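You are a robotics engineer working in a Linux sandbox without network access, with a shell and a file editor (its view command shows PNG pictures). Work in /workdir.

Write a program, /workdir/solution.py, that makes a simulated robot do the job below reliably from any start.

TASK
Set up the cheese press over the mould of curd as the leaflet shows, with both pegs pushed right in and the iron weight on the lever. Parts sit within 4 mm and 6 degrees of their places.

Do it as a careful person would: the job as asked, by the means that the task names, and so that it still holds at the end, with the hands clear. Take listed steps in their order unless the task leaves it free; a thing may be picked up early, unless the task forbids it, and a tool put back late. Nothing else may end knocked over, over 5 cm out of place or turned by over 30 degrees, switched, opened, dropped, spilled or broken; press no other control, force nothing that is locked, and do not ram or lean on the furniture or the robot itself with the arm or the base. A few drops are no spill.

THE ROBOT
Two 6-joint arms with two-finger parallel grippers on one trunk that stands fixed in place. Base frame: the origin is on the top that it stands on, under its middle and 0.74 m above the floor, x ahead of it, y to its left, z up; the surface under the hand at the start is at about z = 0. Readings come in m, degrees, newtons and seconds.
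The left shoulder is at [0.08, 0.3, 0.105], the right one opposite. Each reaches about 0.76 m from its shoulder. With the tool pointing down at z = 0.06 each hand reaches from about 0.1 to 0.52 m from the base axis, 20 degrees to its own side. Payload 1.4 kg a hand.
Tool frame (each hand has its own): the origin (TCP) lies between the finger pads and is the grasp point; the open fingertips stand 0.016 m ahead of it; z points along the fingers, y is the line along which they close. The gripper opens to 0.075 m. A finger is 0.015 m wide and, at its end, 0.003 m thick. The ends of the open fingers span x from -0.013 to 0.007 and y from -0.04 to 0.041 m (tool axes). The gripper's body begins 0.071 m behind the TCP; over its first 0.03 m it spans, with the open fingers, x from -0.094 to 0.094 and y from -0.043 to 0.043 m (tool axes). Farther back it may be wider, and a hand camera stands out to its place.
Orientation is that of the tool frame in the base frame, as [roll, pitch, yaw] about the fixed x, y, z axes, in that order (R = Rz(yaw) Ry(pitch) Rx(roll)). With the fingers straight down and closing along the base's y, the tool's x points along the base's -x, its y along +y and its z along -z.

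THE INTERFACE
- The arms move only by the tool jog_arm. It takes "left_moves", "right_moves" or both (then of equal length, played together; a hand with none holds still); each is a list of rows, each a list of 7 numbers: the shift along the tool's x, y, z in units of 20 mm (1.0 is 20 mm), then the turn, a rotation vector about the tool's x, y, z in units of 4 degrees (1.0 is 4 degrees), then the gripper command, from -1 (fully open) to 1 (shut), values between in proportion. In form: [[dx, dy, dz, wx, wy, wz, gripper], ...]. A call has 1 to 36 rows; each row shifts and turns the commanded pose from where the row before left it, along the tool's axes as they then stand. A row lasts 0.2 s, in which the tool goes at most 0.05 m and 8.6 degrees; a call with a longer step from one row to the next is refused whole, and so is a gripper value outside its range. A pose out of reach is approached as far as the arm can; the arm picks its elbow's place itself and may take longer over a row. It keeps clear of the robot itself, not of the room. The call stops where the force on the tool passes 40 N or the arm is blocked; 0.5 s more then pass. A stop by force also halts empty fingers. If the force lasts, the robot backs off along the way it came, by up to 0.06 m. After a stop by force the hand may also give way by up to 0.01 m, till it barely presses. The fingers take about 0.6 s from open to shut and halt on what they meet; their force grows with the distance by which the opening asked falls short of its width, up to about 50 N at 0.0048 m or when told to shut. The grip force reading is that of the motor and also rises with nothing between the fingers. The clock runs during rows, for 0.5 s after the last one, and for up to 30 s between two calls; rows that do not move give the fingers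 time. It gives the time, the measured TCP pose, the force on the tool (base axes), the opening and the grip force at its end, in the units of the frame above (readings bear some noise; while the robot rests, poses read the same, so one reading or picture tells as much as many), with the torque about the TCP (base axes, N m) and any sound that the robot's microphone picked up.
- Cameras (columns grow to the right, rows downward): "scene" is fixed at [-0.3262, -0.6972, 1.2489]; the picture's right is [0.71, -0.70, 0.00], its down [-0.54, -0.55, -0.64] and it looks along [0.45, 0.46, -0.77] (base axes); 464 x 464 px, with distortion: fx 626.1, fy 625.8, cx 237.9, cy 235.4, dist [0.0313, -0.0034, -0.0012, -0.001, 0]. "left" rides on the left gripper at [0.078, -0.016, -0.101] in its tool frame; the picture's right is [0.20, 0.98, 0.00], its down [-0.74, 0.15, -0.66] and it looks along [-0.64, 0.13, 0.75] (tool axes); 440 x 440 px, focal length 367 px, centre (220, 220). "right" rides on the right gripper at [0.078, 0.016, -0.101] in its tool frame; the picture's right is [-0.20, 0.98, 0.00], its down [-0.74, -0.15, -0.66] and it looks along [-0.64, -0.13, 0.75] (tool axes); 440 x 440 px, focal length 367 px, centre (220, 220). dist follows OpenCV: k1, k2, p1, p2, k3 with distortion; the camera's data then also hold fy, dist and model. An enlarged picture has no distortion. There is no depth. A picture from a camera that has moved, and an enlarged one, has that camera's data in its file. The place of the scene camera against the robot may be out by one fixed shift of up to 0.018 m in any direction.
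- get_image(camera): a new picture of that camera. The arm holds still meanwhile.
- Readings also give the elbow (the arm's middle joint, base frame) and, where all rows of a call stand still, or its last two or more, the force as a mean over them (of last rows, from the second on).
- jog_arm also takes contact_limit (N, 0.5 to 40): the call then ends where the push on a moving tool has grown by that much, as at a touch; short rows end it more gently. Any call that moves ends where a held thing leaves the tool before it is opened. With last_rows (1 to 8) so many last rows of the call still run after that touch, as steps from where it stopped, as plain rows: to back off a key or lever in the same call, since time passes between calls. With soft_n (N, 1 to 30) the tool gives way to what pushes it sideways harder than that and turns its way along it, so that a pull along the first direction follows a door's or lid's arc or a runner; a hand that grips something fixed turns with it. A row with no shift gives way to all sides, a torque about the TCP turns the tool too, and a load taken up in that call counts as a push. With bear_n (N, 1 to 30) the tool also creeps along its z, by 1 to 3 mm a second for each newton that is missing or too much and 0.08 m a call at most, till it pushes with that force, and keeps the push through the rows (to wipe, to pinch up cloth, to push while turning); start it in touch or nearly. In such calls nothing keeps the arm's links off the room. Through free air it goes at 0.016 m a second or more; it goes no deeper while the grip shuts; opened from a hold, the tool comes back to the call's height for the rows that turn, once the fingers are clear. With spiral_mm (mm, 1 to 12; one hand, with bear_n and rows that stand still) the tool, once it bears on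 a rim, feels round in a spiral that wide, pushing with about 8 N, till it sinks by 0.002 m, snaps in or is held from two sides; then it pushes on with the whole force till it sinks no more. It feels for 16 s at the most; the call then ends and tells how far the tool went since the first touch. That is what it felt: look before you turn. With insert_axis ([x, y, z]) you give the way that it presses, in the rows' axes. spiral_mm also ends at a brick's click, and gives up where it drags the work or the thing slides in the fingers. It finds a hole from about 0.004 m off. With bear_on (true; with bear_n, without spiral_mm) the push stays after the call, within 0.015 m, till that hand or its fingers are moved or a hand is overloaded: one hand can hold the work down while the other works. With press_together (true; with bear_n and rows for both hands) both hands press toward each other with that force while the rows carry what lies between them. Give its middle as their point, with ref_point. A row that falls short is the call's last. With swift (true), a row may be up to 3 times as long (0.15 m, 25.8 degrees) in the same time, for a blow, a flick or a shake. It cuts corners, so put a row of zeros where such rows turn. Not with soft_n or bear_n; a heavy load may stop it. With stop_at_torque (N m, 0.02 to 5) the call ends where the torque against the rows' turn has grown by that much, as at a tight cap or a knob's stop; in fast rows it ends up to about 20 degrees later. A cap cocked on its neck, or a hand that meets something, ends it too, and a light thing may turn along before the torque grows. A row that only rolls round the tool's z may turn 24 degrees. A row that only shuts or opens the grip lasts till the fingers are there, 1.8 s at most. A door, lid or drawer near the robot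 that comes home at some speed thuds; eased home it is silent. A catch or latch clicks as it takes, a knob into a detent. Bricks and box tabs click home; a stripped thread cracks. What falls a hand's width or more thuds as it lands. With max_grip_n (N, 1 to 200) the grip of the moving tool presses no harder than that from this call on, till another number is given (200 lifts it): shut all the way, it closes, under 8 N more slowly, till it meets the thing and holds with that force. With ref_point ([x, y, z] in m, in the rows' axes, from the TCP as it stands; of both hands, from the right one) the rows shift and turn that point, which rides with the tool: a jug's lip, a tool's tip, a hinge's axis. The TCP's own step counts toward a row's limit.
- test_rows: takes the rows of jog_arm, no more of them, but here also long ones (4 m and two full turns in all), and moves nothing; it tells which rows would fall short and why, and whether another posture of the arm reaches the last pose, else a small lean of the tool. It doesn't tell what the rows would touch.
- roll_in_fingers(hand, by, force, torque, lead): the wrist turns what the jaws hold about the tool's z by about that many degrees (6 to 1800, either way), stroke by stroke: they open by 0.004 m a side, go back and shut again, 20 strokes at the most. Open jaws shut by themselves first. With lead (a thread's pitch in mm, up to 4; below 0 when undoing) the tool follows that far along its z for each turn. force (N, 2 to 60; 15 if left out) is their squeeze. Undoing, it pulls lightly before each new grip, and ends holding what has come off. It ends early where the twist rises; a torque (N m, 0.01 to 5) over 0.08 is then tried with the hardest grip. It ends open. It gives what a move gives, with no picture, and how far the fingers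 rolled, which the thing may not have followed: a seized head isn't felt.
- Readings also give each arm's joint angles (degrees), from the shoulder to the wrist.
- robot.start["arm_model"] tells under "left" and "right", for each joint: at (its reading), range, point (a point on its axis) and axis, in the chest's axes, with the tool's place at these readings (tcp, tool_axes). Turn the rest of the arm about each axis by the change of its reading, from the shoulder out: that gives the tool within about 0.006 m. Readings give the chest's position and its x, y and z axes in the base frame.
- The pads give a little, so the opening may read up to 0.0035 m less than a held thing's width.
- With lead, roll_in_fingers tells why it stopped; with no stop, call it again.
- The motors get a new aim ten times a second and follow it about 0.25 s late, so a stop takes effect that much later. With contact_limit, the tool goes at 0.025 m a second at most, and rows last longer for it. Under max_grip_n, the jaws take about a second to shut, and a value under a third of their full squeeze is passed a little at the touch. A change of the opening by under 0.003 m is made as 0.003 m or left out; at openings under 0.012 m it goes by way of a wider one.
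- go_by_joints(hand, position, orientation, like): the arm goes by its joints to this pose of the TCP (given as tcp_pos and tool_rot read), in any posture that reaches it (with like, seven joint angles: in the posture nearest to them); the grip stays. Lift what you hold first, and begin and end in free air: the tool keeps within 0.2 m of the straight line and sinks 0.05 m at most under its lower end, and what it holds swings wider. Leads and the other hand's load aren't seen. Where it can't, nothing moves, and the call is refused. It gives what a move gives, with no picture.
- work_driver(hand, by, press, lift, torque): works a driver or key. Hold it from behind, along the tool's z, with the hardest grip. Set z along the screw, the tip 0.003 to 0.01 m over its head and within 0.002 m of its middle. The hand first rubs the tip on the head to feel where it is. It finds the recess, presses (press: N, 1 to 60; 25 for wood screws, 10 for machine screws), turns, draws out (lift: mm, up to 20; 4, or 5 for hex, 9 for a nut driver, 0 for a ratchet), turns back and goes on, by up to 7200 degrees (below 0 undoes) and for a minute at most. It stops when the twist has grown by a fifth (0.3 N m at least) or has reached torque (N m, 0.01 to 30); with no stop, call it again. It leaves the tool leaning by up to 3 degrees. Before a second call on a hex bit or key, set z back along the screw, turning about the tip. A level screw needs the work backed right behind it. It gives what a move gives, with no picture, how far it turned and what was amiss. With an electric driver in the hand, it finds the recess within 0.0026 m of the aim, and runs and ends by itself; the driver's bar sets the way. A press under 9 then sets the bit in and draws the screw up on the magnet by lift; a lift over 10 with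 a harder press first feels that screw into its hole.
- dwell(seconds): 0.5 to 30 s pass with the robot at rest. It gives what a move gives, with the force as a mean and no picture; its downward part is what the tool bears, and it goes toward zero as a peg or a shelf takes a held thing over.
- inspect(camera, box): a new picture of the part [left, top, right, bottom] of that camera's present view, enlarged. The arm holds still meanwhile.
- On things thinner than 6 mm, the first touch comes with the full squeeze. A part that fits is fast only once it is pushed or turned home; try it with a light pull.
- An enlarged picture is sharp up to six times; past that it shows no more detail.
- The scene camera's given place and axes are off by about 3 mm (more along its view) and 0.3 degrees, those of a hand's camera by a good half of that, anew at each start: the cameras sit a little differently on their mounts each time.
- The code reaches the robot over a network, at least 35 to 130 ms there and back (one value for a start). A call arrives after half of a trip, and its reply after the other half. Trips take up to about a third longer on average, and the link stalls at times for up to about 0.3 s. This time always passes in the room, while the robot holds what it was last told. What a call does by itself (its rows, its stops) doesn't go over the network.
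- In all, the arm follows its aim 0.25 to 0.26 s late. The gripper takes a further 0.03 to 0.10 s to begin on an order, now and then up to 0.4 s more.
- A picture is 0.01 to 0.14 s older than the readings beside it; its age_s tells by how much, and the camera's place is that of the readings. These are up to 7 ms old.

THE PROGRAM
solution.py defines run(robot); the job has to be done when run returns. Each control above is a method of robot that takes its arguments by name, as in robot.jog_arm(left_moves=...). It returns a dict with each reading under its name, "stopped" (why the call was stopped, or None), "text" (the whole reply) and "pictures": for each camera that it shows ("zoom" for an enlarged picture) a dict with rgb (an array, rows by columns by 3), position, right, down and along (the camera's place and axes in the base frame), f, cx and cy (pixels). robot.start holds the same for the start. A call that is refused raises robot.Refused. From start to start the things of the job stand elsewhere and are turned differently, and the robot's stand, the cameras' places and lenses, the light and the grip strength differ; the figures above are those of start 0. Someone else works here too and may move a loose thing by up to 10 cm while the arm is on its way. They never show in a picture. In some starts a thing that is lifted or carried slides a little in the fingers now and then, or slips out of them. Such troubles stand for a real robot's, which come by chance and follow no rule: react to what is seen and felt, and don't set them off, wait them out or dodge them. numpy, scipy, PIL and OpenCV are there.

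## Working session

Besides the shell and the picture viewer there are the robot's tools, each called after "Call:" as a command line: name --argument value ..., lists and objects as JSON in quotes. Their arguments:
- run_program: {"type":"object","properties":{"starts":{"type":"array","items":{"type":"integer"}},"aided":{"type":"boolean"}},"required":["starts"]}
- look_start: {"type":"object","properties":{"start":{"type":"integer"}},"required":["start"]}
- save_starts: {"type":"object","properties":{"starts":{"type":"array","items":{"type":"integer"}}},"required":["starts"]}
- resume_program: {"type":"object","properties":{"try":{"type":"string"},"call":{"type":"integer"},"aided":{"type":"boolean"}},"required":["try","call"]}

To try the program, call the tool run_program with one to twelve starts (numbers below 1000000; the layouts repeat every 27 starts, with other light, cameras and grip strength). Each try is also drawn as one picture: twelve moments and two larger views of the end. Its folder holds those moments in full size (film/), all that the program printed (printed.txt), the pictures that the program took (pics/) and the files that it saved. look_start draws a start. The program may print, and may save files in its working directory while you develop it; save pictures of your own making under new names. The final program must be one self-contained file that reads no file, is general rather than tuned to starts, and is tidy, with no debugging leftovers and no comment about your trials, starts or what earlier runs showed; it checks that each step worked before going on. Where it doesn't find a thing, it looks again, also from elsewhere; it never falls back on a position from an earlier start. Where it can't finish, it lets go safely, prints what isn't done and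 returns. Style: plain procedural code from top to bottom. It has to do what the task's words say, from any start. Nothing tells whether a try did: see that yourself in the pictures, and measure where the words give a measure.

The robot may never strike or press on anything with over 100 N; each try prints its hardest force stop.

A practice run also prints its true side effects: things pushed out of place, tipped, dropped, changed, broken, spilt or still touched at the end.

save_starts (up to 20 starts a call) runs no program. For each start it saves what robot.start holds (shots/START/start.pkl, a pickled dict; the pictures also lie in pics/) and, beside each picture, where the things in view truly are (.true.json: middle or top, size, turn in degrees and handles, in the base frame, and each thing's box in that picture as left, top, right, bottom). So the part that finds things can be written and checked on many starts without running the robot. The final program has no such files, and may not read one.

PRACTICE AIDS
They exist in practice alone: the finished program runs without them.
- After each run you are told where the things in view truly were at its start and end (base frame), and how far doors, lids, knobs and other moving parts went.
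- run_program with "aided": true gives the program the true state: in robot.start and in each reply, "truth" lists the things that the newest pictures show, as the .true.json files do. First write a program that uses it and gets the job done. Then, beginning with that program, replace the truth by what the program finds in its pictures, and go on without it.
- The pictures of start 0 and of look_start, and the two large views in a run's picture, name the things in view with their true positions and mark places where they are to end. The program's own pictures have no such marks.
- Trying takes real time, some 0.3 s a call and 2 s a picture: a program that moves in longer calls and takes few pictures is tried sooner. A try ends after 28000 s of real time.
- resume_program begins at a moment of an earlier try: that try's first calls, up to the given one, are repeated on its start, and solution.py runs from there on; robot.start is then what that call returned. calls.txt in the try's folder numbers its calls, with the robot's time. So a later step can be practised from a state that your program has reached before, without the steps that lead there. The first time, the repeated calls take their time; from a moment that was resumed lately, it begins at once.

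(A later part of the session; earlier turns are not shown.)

View /workdir/v/a.png

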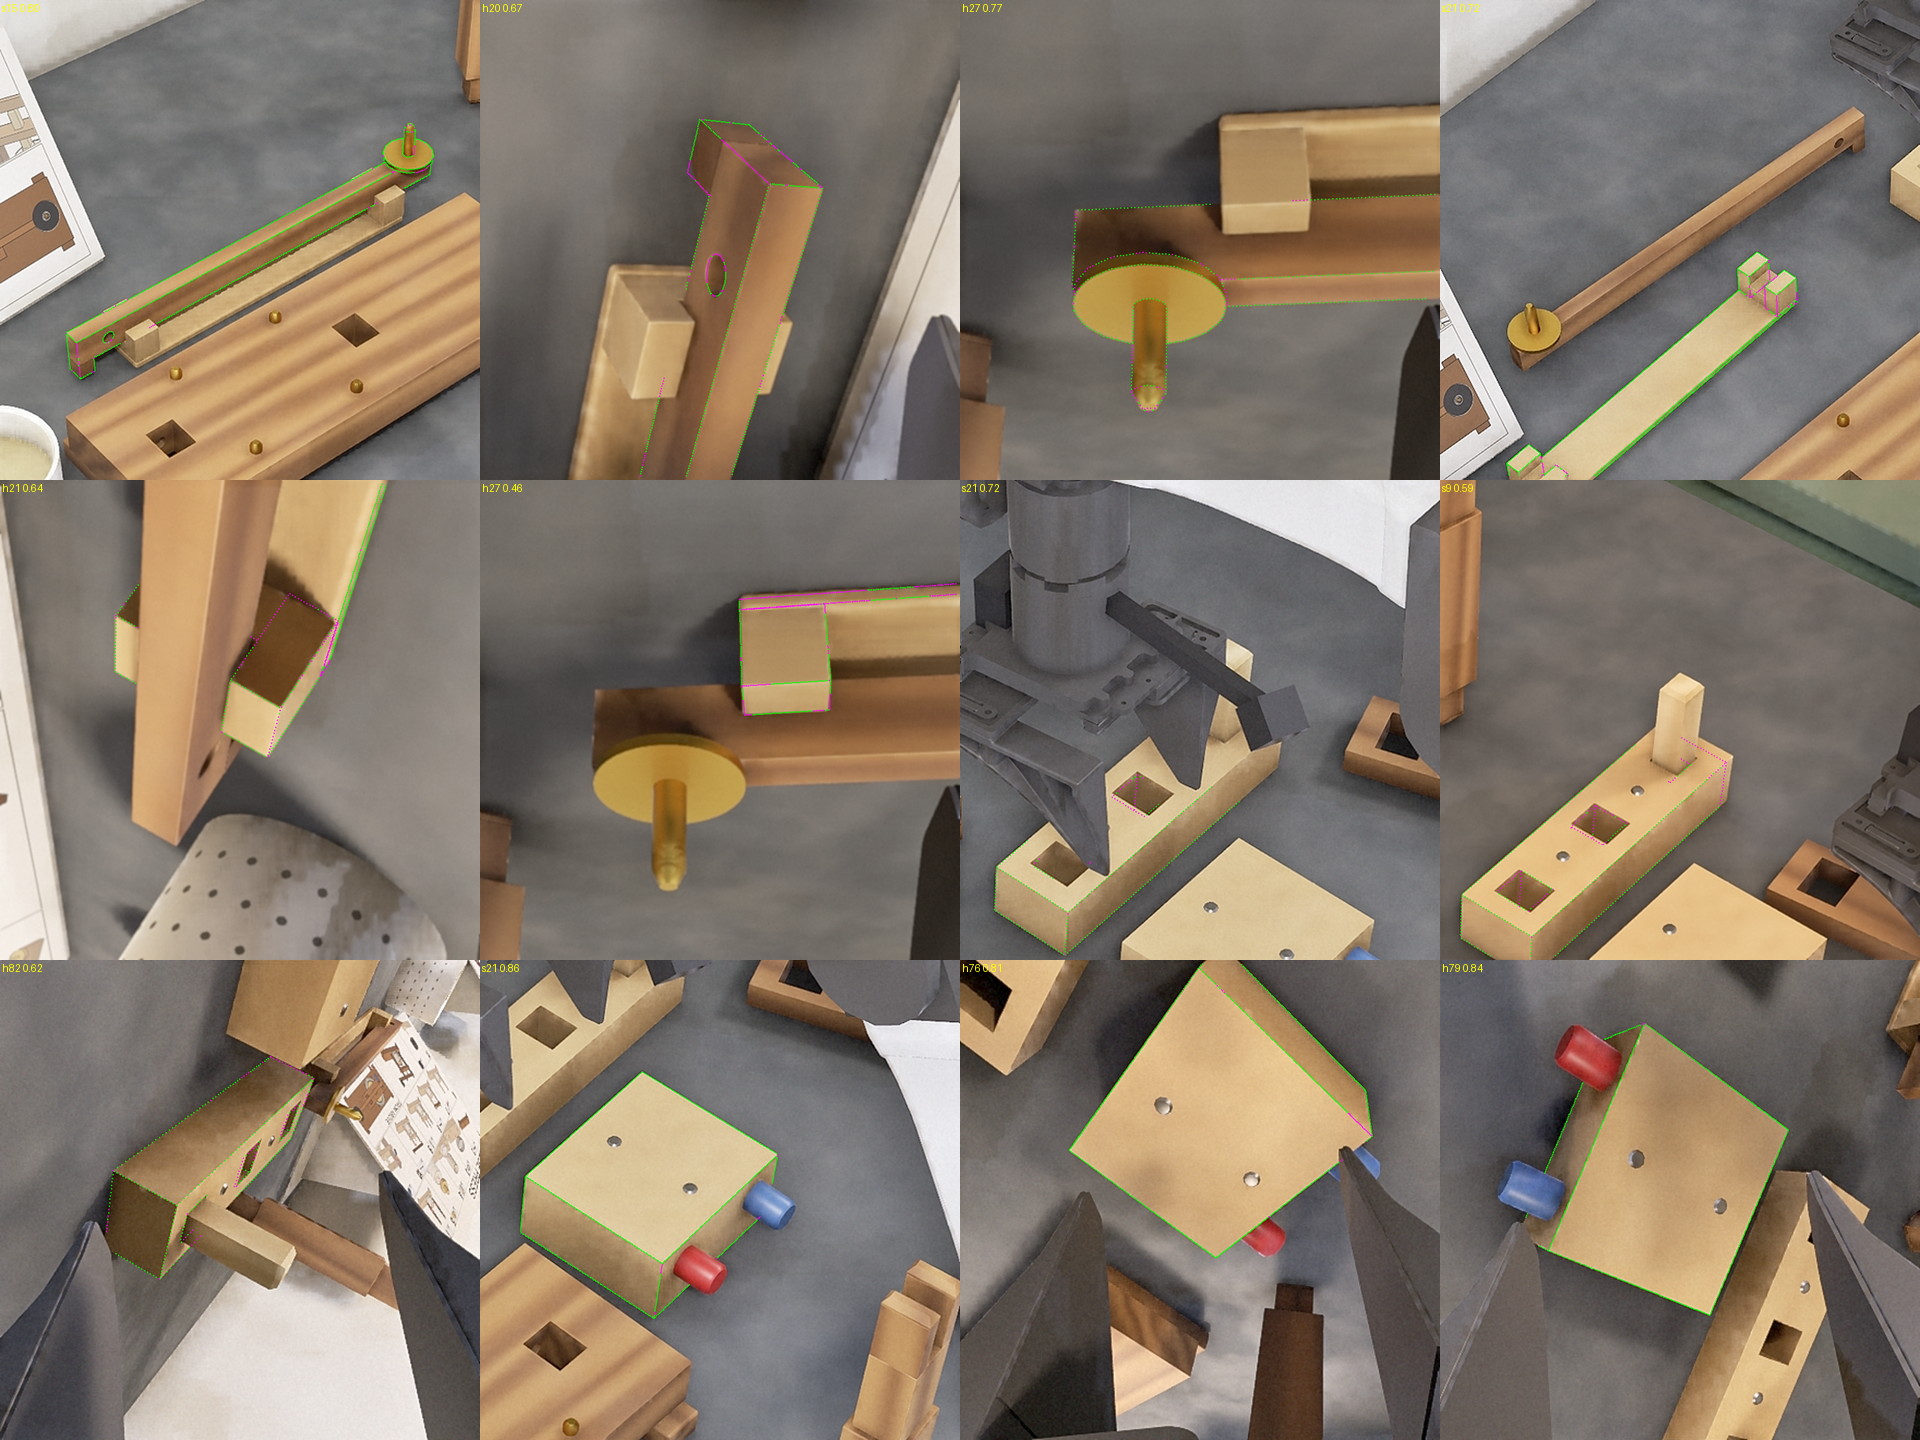

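```bash
cd /workdir; ls -la . src dev tools runs; wc -l src/*.py dev/*.py
```

```text
.:
total 48
drwxr-xr-x 10 agent agent 4096 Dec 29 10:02 .
drwxr-xr-x 22 root  root  4096 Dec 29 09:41 ..
drwxr-xr-x  3 agent agent 4096 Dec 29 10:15 dev
drwxr-xr-x  2 agent agent 4096 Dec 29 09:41 pics
drwxr-xr-x 13 agent agent 4096 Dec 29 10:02 runs
drwxr-xr-x 32 agent agent 4096 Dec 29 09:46 shots
-rw-r--r--  1 agent agent 3489 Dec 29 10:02 solution.py
drwxr-xr-x  2 agent agent 4096 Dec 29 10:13 src
drwxr-xr-x  3 agent agent 4096 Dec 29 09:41 start0
drwxr-xr-x  2 agent agent 4096 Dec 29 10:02 tools
drwxr-xr-x  2 agent agent 4096 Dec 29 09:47 v

dev:
total 72
drwxr-xr-x  3 agent agent  4096 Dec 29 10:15 .
drwxr-xr-x 10 agent agent  4096 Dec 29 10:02 ..
drwxr-xr-x  2 agent agent  4096 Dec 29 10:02 __pycache__
-rw-r--r--  1 agent agent 31226 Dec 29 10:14 core.py
-rw-r--r--  1 agent agent  1806 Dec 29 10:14 d.pkl
-rw-r--r--  1 agent agent  2284 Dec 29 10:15 d2.pkl
-rw-r--r--  1 agent agent  1535 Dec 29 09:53 devlib.py
-rw-r--r--  1 agent agent  5454 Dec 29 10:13 dims.py
-rw-r--r--  1 agent agent  2619 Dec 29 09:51 kin.py
-rw-r--r--  1 agent agent  1284 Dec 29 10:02 truth.py

runs:
total 52
drwxr-xr-x 13 agent agent 4096 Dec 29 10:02 .
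drwxr-xr-x 10 agent agent 4096 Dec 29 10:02 ..
drwxr-xr-x  3 agent agent 4096 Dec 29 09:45 002_start1
drwxr-xr-x  4 agent agent 4096 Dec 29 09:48 004_start10
drwxr-xr-x  4 agent agent 4096 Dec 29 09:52 005_start9
drwxr-xr-x  4 agent agent 4096 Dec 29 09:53 006_start15
drwxr-xr-x  4 agent agent 4096 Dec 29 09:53 006_start21
drwxr-xr-x  4 agent agent 4096 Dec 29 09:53 006_start7
drwxr-xr-x  4 agent agent 4096 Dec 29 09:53 006_start9
drwxr-xr-x  4 agent agent 4096 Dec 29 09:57 007_start9
drwxr-xr-x  4 agent agent 4096 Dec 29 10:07 008_start18
drwxr-xr-x  4 agent agent 4096 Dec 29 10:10 008_start22
drwxr-xr-x  4 agent agent 4096 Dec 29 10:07 008_start45

src:
total 40
drwxr-xr-x  2 agent agent  4096 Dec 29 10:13 .
drwxr-xr-x 10 agent agent  4096 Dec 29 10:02 ..
-rw-r--r--  1 agent agent  7011 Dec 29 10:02 p1_geometry.py
-rw-r--r--  1 agent agent  4037 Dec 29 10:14 p2_shapes.py
-rw-r--r--  1 agent agent  8135 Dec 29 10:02 p3_paths.py
-rw-r--r--  1 agent agent 12037 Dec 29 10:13 p4_fitting.py

tools:
total 16
drwxr-xr-x  2 agent agent 4096 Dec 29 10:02 .
drwxr-xr-x 10 agent agent 4096 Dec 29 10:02 ..
-rw-r--r--  1 agent agent  605 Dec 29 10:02 build.py
-rw-r--r--  1 agent agent  799 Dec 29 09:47 montage.py
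  201 src/p1_geometry.py
   57 src/p2_shapes.py
  177 src/p3_paths.py
  228 src/p4_fitting.py
  669 dev/core.py
   35 dev/devlib.py
   90 dev/dims.py
   60 dev/kin.py
   27 dev/truth.py
 1544 total
```

```bash
cd /workdir; cat src/p1_geometry.py src/p2_shapes.py
```

```text
import itertools

import cv2
import numpy as np
from scipy import ndimage
from scipy.spatial.transform import Rotation

MM = 0.001
DEG = np.pi / 180
UP = np.array([0.0, 0.0, 1.0])
HANDS = ("left", "right")


# ---------------------------------------------------------------- poses

def pose(turn=np.eye(3), place=(0, 0, 0)):
    T = np.eye(4)
    T[:3, :3], T[:3, 3] = turn, place
    return T


def shift(x=0.0, y=0.0, z=0.0):
    return pose(place=(x, y, z))


def spin(axis, angle):
    """Turns about axis 0, 1 or 2, for one angle or an array of them."""
    i, j = (axis + 1) % 3, (axis + 2) % 3
    T = np.zeros(np.shape(angle) + (4, 4))
    T[..., axis, axis] = T[..., 3, 3] = 1
    T[..., i, i] = T[..., j, j] = np.cos(angle)
    T[..., j, i] = np.sin(angle)
    T[..., i, j] = -T[..., j, i]
    return T


def inverse(T):
    return pose(T[:3, :3].T, -T[:3, :3].T @ T[:3, 3])


def apply(T, points):
    return np.asarray(points) @ T[:3, :3].T + T[:3, 3]


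def unit(v):
    v = np.asarray(v, float)
    return v / np.maximum(np.linalg.norm(v, axis=-1, keepdims=True), 1e-12)


def axes(z, y, place=(0, 0, 0)):
    """The frame with this z axis and its y axis nearest to the given one."""
    z = unit(z)
    y = unit(y - z * np.dot(y, z))
    return pose(np.stack([np.cross(y, z), y, z], 1), place)


def from_twist(t):
    return pose(Rotation.from_rotvec(t[3:]).as_matrix(), t[:3])


def to_twist(T):
    return np.r_[T[:3, 3], Rotation.from_matrix(T[:3, :3]).as_rotvec()]


def adjoint(T):
    A = np.kron(np.eye(2), T[:3, :3])
    A[:3, 3:] = np.cross(T[:3, 3], T[:3, :3].T).T
    return A


def gap(A, B):
    """The distance and the angle between two poses."""
    t = to_twist(inverse(A) @ B)
    return np.linalg.norm(t[:3]), np.linalg.norm(t[3:])


def between(A, B, share):
    return A @ from_twist(share * to_twist(inverse(A) @ B))


# ---------------------------------------------------------------- the arms

SIDE = {"left": 1.0, "right": -1.0}
UPPER_ARM, FOREARM, WRIST = 0.264, 0.25225, 0.074
CRANK = 13.76 * DEG
TOOL = np.array([0.044, 0.0, 0.1663])
LOW = np.array([-148, -88, 24, -88, 2, -118]) * DEG
HIGH = np.array([173, 118, 175, 88, 178, 118]) * DEG
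OPEN = 0.075


def shoulder(hand):
    return np.array([0.06, 0.3 * SIDE[hand], 0.105])


def links(hand, q):
    """The frames of the six links and of the tool, for one posture or many."""
    s = SIDE[hand]
    q = np.moveaxis(np.asarray(q), -1, 0)
    steps = (shift(*shoulder(hand)) @ spin(2, -s * q[0]),
             shift(x=0.02) @ spin(1, q[1]),
             shift(z=UPPER_ARM) @ spin(1, q[2]),
             shift(-FOREARM * np.sin(CRANK), 0, FOREARM * np.cos(CRANK)) @ spin(1, q[3]),
             shift(z=WRIST) @ spin(0, -s * (q[4] - np.pi / 2)),
             spin(2, -s * q[5]),
             shift(*TOOL))
    return list(itertools.accumulate(steps, np.matmul))


def tool_pose(hand, q):
    return links(hand, q)[-1]


def joints_for(hand, T):
    """Joint angles for one tool pose or many; NaN where it is out of reach."""
    s = SIDE[hand]
    x, y, z = np.moveaxis(T[..., :3, 3] - T[..., :3, :3] @ TOOL - shoulder(hand), -1, 0)
    bearing = np.arctan2(y, x)
    L = spin(2, -bearing) @ T
    pitch = (np.arctan2(L[..., 0, 2], L[..., 2, 2]) + 1.0) % (2 * np.pi) - 1.0
    L = spin(1, -pitch) @ L
    swing = np.arctan2(-L[..., 1, 2], L[..., 2, 2])
    L = spin(0, -swing) @ L
    roll = np.arctan2(L[..., 1, 0], L[..., 0, 0])
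    out = np.hypot(x, y) - 0.02 - WRIST * np.sin(pitch)
    up = z - WRIST * np.cos(pitch)
    c = (out ** 2 + up ** 2 - UPPER_ARM ** 2 - FOREARM ** 2) / (2 * UPPER_ARM * FOREARM)
    bend = np.arccos(np.where((abs(c) <= 1) & (np.hypot(x, y) > 0.05), c, np.nan))
    lean = np.arctan2(out, up) - np.arctan2(FOREARM * np.sin(bend), UPPER_ARM + FOREARM * c)
    elbow = bend + CRANK
    return np.stack([-s * bearing, lean, elbow, pitch - lean - elbow,
                     np.pi / 2 - s * swing, -s * roll], -1)


def joint_room(q):
    """How far the joints are from their nearest end."""
    return np.nan_to_num(np.minimum(q - LOW, HIGH - q).min(-1), nan=-1.0)


# ---------------------------------------------------------------- convex solids

def loft(rings, stuff=None, cuts=(), at=np.eye(4), smooth=False):
    """A convex solid through a stack of outlines, less the solids in cuts."""
    V = apply(at, np.array(rings, float) * MM)
    nxt = np.roll(V, -1, 1)
    sides = unit(np.cross(nxt[1:] - V[:-1], V[1:] - nxt[:-1]))
    caps = unit(np.cross(V[[0, -1]], nxt[[0, -1]]).sum(1)) * [[-1], [1]]
    normals = np.vstack([sides.reshape(-1, 3), caps])
    anchors = np.vstack([V[:-1].reshape(-1, 3), V[[0, -1], 0]])
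    faces = np.concatenate([np.broadcast_to(caps[0], V[:1].shape), sides,
                            np.broadcast_to(caps[1], V[:1].shape)])
    around = np.stack([V, nxt, faces[:-1], faces[1:]], 2).reshape(-1, 4, 3)
    along = np.stack([V[:-1], V[1:], np.roll(sides, 1, 1), sides], 2).reshape(-1, 4, 3)
    corners = V.reshape(-1, 3)
    low, high = corners.min(0), corners.max(0)
    return {"normals": normals, "offsets": (normals * anchors).sum(1), "stuff": stuff,
            "edges": np.vstack([around, along]), "cuts": cuts, "corners": corners,
            "middle": (low + high) / 2, "half": (high - low) / 2,
            "round": smooth and abs(at[2, 2]) > 0.99}


def block(x, y, levels, *rest, **more):
    """A stack of rectangles (z, length, width) about (x, y); all in mm."""
    signs = ((-1, -1), (1, -1), (1, 1), (-1, 1))
    return loft([[(x + i * a / 2, y + j * b / 2, z) for i, j in signs] for z, a, b in levels],
                *rest, **more)


def box(x, y, z0, z1, length, width, *rest, **more):
    return block(x, y, [(z0, length, width), (z1, length, width)], *rest, **more)


def lathe(x, y, levels, *rest, **more):
    """A stack of circles (z, diameter) about (x, y); all in mm."""
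    count = 40 if levels[0][1] > 40 else 16
    turn = np.arange(count) * 2 * np.pi / count
    scale = 1 / (1 + np.cos(np.pi / count))
    return loft([[(x + d * scale * np.cos(a), y + d * scale * np.sin(a), z) for a in turn]
                 for z, d in levels], *rest, smooth=True, **more)


def bore(x, z, length, diameter):
    """A round hole along y."""
    return lathe(0, 0, [(-length / 2, diameter), (length / 2, diameter)],
                 at=shift(x * MM, 0, z * MM) @ spin(0, -np.pi / 2))


def crossing(solid, origin, rays):
    """Where rays from one origin enter and leave a convex solid."""
    slope = rays @ solid["normals"].T
    slope[abs(slope) < 1e-12] = 1e-12
    t = (solid["offsets"] - solid["normals"] @ origin) / slope
    return np.where(slope < 0, t, -np.inf).max(1), np.where(slope > 0, t, np.inf).min(1)


def first_hit(solid, origin, rays):
    enter, leave = crossing(solid, origin, rays)
    for cut in solid["cuts"]:
        a, b = crossing(cut, origin, rays)
        enter = np.where((a < enter + 1e-5) & (b > enter), b, enter)
    return np.where((enter < leave - 1e-5) & (leave > 0), np.maximum(enter, 0), np.inf)
#DEV{
D = dict(
 bL=340,bW=110,bz0=16,bz1=46,fx=160,fL=20,fW=132,m1=-135,m2=15,mL=22,mW=22,sx=40,sy=40,sc=-60,sd=8,sh=53,hz=31,hd=9,
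 tL=20,tW=20,tz=28,tc=2,pL=30,pW=36,pz=150,nL=24,nW=30,sz1=206,sz2=196,slot=12,cz=232,ptop=238,cL=16,cW=4,cy=10,uz=222,lz=13,
 rL=204,rW=48,rH=16,rx=75,rhL=26,rhW=32,rm=20,
 aW=18,aH=86,ac=4,at=12,
 lx0=-156.5,lx1=150,lW=10,lz0=12,lz1=32,lugL=10,lugz=0,lhx=-132,lhz=22,px=139,pd=35,pz1=36,spd=7,spz=56,sptop=63,ftL=10,ftx=145,ftz=0,
 hL=22,hD=18,shD=8,L1=82,L2=40,tip=8,tipD=2,
 dD=104,dH=18,dI=98,dz=2,oD=83,oH=72,oI=76,oz=48,fD=73,fH=12,kD=26,kH=38,wD=50,wH=33,wI=10,
 kL=160,kW=44,kZ=36,kx=55,kh=20,kx1=0,kx2=-55,kh1=22,
 gL=100,gW=90,gZ=44,gx=30,
 cL2=260,cW2=34,cZ=6,cx=120,cbL=18,cbZ=26,cby=12,cbW=11,
 eW=420,eH=265,eD=193,
)
#DEV}
def make_shapes(d):
    d = type("D", (), d)
    def post(stuff, slot_z, drilled):
        low = [bore(0, d.lz, d.tW, d.hd)] if drilled else []
        high = [bore(0, d.uz, d.nW, d.hd)] if drilled else []
        tw = (d.nW - d.slot) / 2
        def tine(s):
            y0, y1 = sorted((s * d.slot / 2, s * d.nW / 2))
            t0, t1 = s * d.cy - d.cW / 2, s * d.cy + d.cW / 2
            ring = lambda z, L, a, b: [(-L / 2, a, z), (L / 2, a, z), (L / 2, b, z), (-L / 2, b, z)]
            return loft([ring(slot_z, d.nL, y0, y1), ring(d.cz, d.nL, y0, y1), ring(d.ptop, d.cL, t0, t1)], stuff, high)
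        return [block(0, 0, [(0, d.tL - 2 * d.tc, d.tW - 2 * d.tc), (d.tc*1.5, d.tL, d.tW), (d.tz, d.tL, d.tW)], stuff, low),
                box(0, 0, d.tz, d.pz, d.pL, d.pW, stuff), box(0, 0, d.pz, slot_z, d.nL, d.nW, stuff), tine(1), tine(-1)]
    def peg(stuff, length):
        return [lathe(0, 0, [(-d.hL, d.hD), (0, d.hD)], stuff),
                lathe(0, 0, [(0, d.shD), (length - d.tip, d.shD), (length, d.tipD)], "brass")]
    return {
        "base": [box(0, 0, d.bz0, d.bz1, d.bL, d.bW, "wood",
                     [box(d.m1, 0, d.bz0, d.bz1, d.mL, d.mW), box(d.m2, 0, d.bz0, d.bz1, d.mL, d.mW), bore(d.m1, d.hz, d.bW, d.hd)])]
                + [box(s * d.fx, 0, 0, d.bz0, d.fL, d.fW, "wood") for s in (-1, 1)]
                + [lathe(d.sc + i * d.sx, j * d.sy, [(d.bz1, d.sd), (d.sh - 3, d.sd), (d.sh, d.sd / 2)], "brass") for i in (-1, 1) for j in (-1, 1)],
        "drilled post": post("dark", d.sz1, True),
        "plain post": post("wood", d.sz2, False),
        "rail": [box(0, 0, 0, d.rH, d.rL, d.rW, "wood", [box(s * d.rx, 0, 0, d.rH, d.rhL, d.rhW) for s in (-1, 1)] + [box(0, 0, 0, d.rH, d.rm, d.rm)])],
        "ram": [block(0, 0, [(0, d.at, d.at), (d.ac, d.aW, d.aW), (d.aH - d.ac, d.aW, d.aW), (d.aH, d.at, d.at)], "pale")],
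        "lever": [box((d.lx0 + d.lx1) / 2, 0, d.lz0, d.lz1, d.lx1 - d.lx0, d.lW, "wood", [bore(d.lhx, d.lhz, d.lW, d.hd)]),
                  box(d.lx0 + d.lugL / 2, 0, d.lugz+2, d.lz0, d.lugL, d.lW, "wood"),
                  lathe(d.px, 0, [(d.lz1, d.pd), (d.pz1, d.pd)], "brass"),
                  lathe(d.px, 0, [(d.pz1, d.spd), (d.spz, d.spd), (d.sptop, 2)], "brass")],
        "long peg": peg("red", d.L1), "short peg": peg("blue", d.L2),
        "dish": [lathe(0, 0, [(0, d.dD), (d.dH, d.dD)], "steel", [lathe(0, 0, [(d.dz, d.dI), (d.dH, d.dI)])])],
        "mould": [lathe(0, 0, [(0, d.oD), (d.oH, d.oD)], "white", [lathe(0, 0, [(d.oz, d.oI), (d.oH, d.oI)])])],
        "follower": [lathe(0, 0, [(0, d.fD), (d.fH, d.fD)], "pale"), lathe(0, 0, [(d.fH, d.kD), (d.kH, d.kD)], "pale")],
        "weight": [lathe(0, 0, [(0, d.wD), (d.wH, d.wD)], "iron", [lathe(0, 0, [(0, d.wI), (d.wH, d.wI)])])],
        "rack": [box(0, 0, 0, d.kZ, d.kL, d.kW, "pale", [box(d.kx, 0, 4, d.kZ, d.kh, d.kh), box(d.kx1, 0, 4, d.kZ, d.kh1, d.kh1), box(d.kx2, 0, 4, d.kZ, d.kh1, d.kh1)])],
        "peg block": [box(0, 0, 0, d.gZ, d.gL, d.gW, "pale")],
        "cradle": [box(0, 0, 0, d.cZ, d.cL2, d.cW2, "pale")] + [box(s * d.cx, j * d.cby, d.cZ, d.cbZ, d.cbL, d.cbW, "pale") for s in (-1, 1) for j in (-1, 1)],
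        "leaflet": [block(0, 0, [(0, d.eW, d.eD), (d.eH, d.eW, 2)], "paper")],
    }


SHAPES = make_shapes(D)
```

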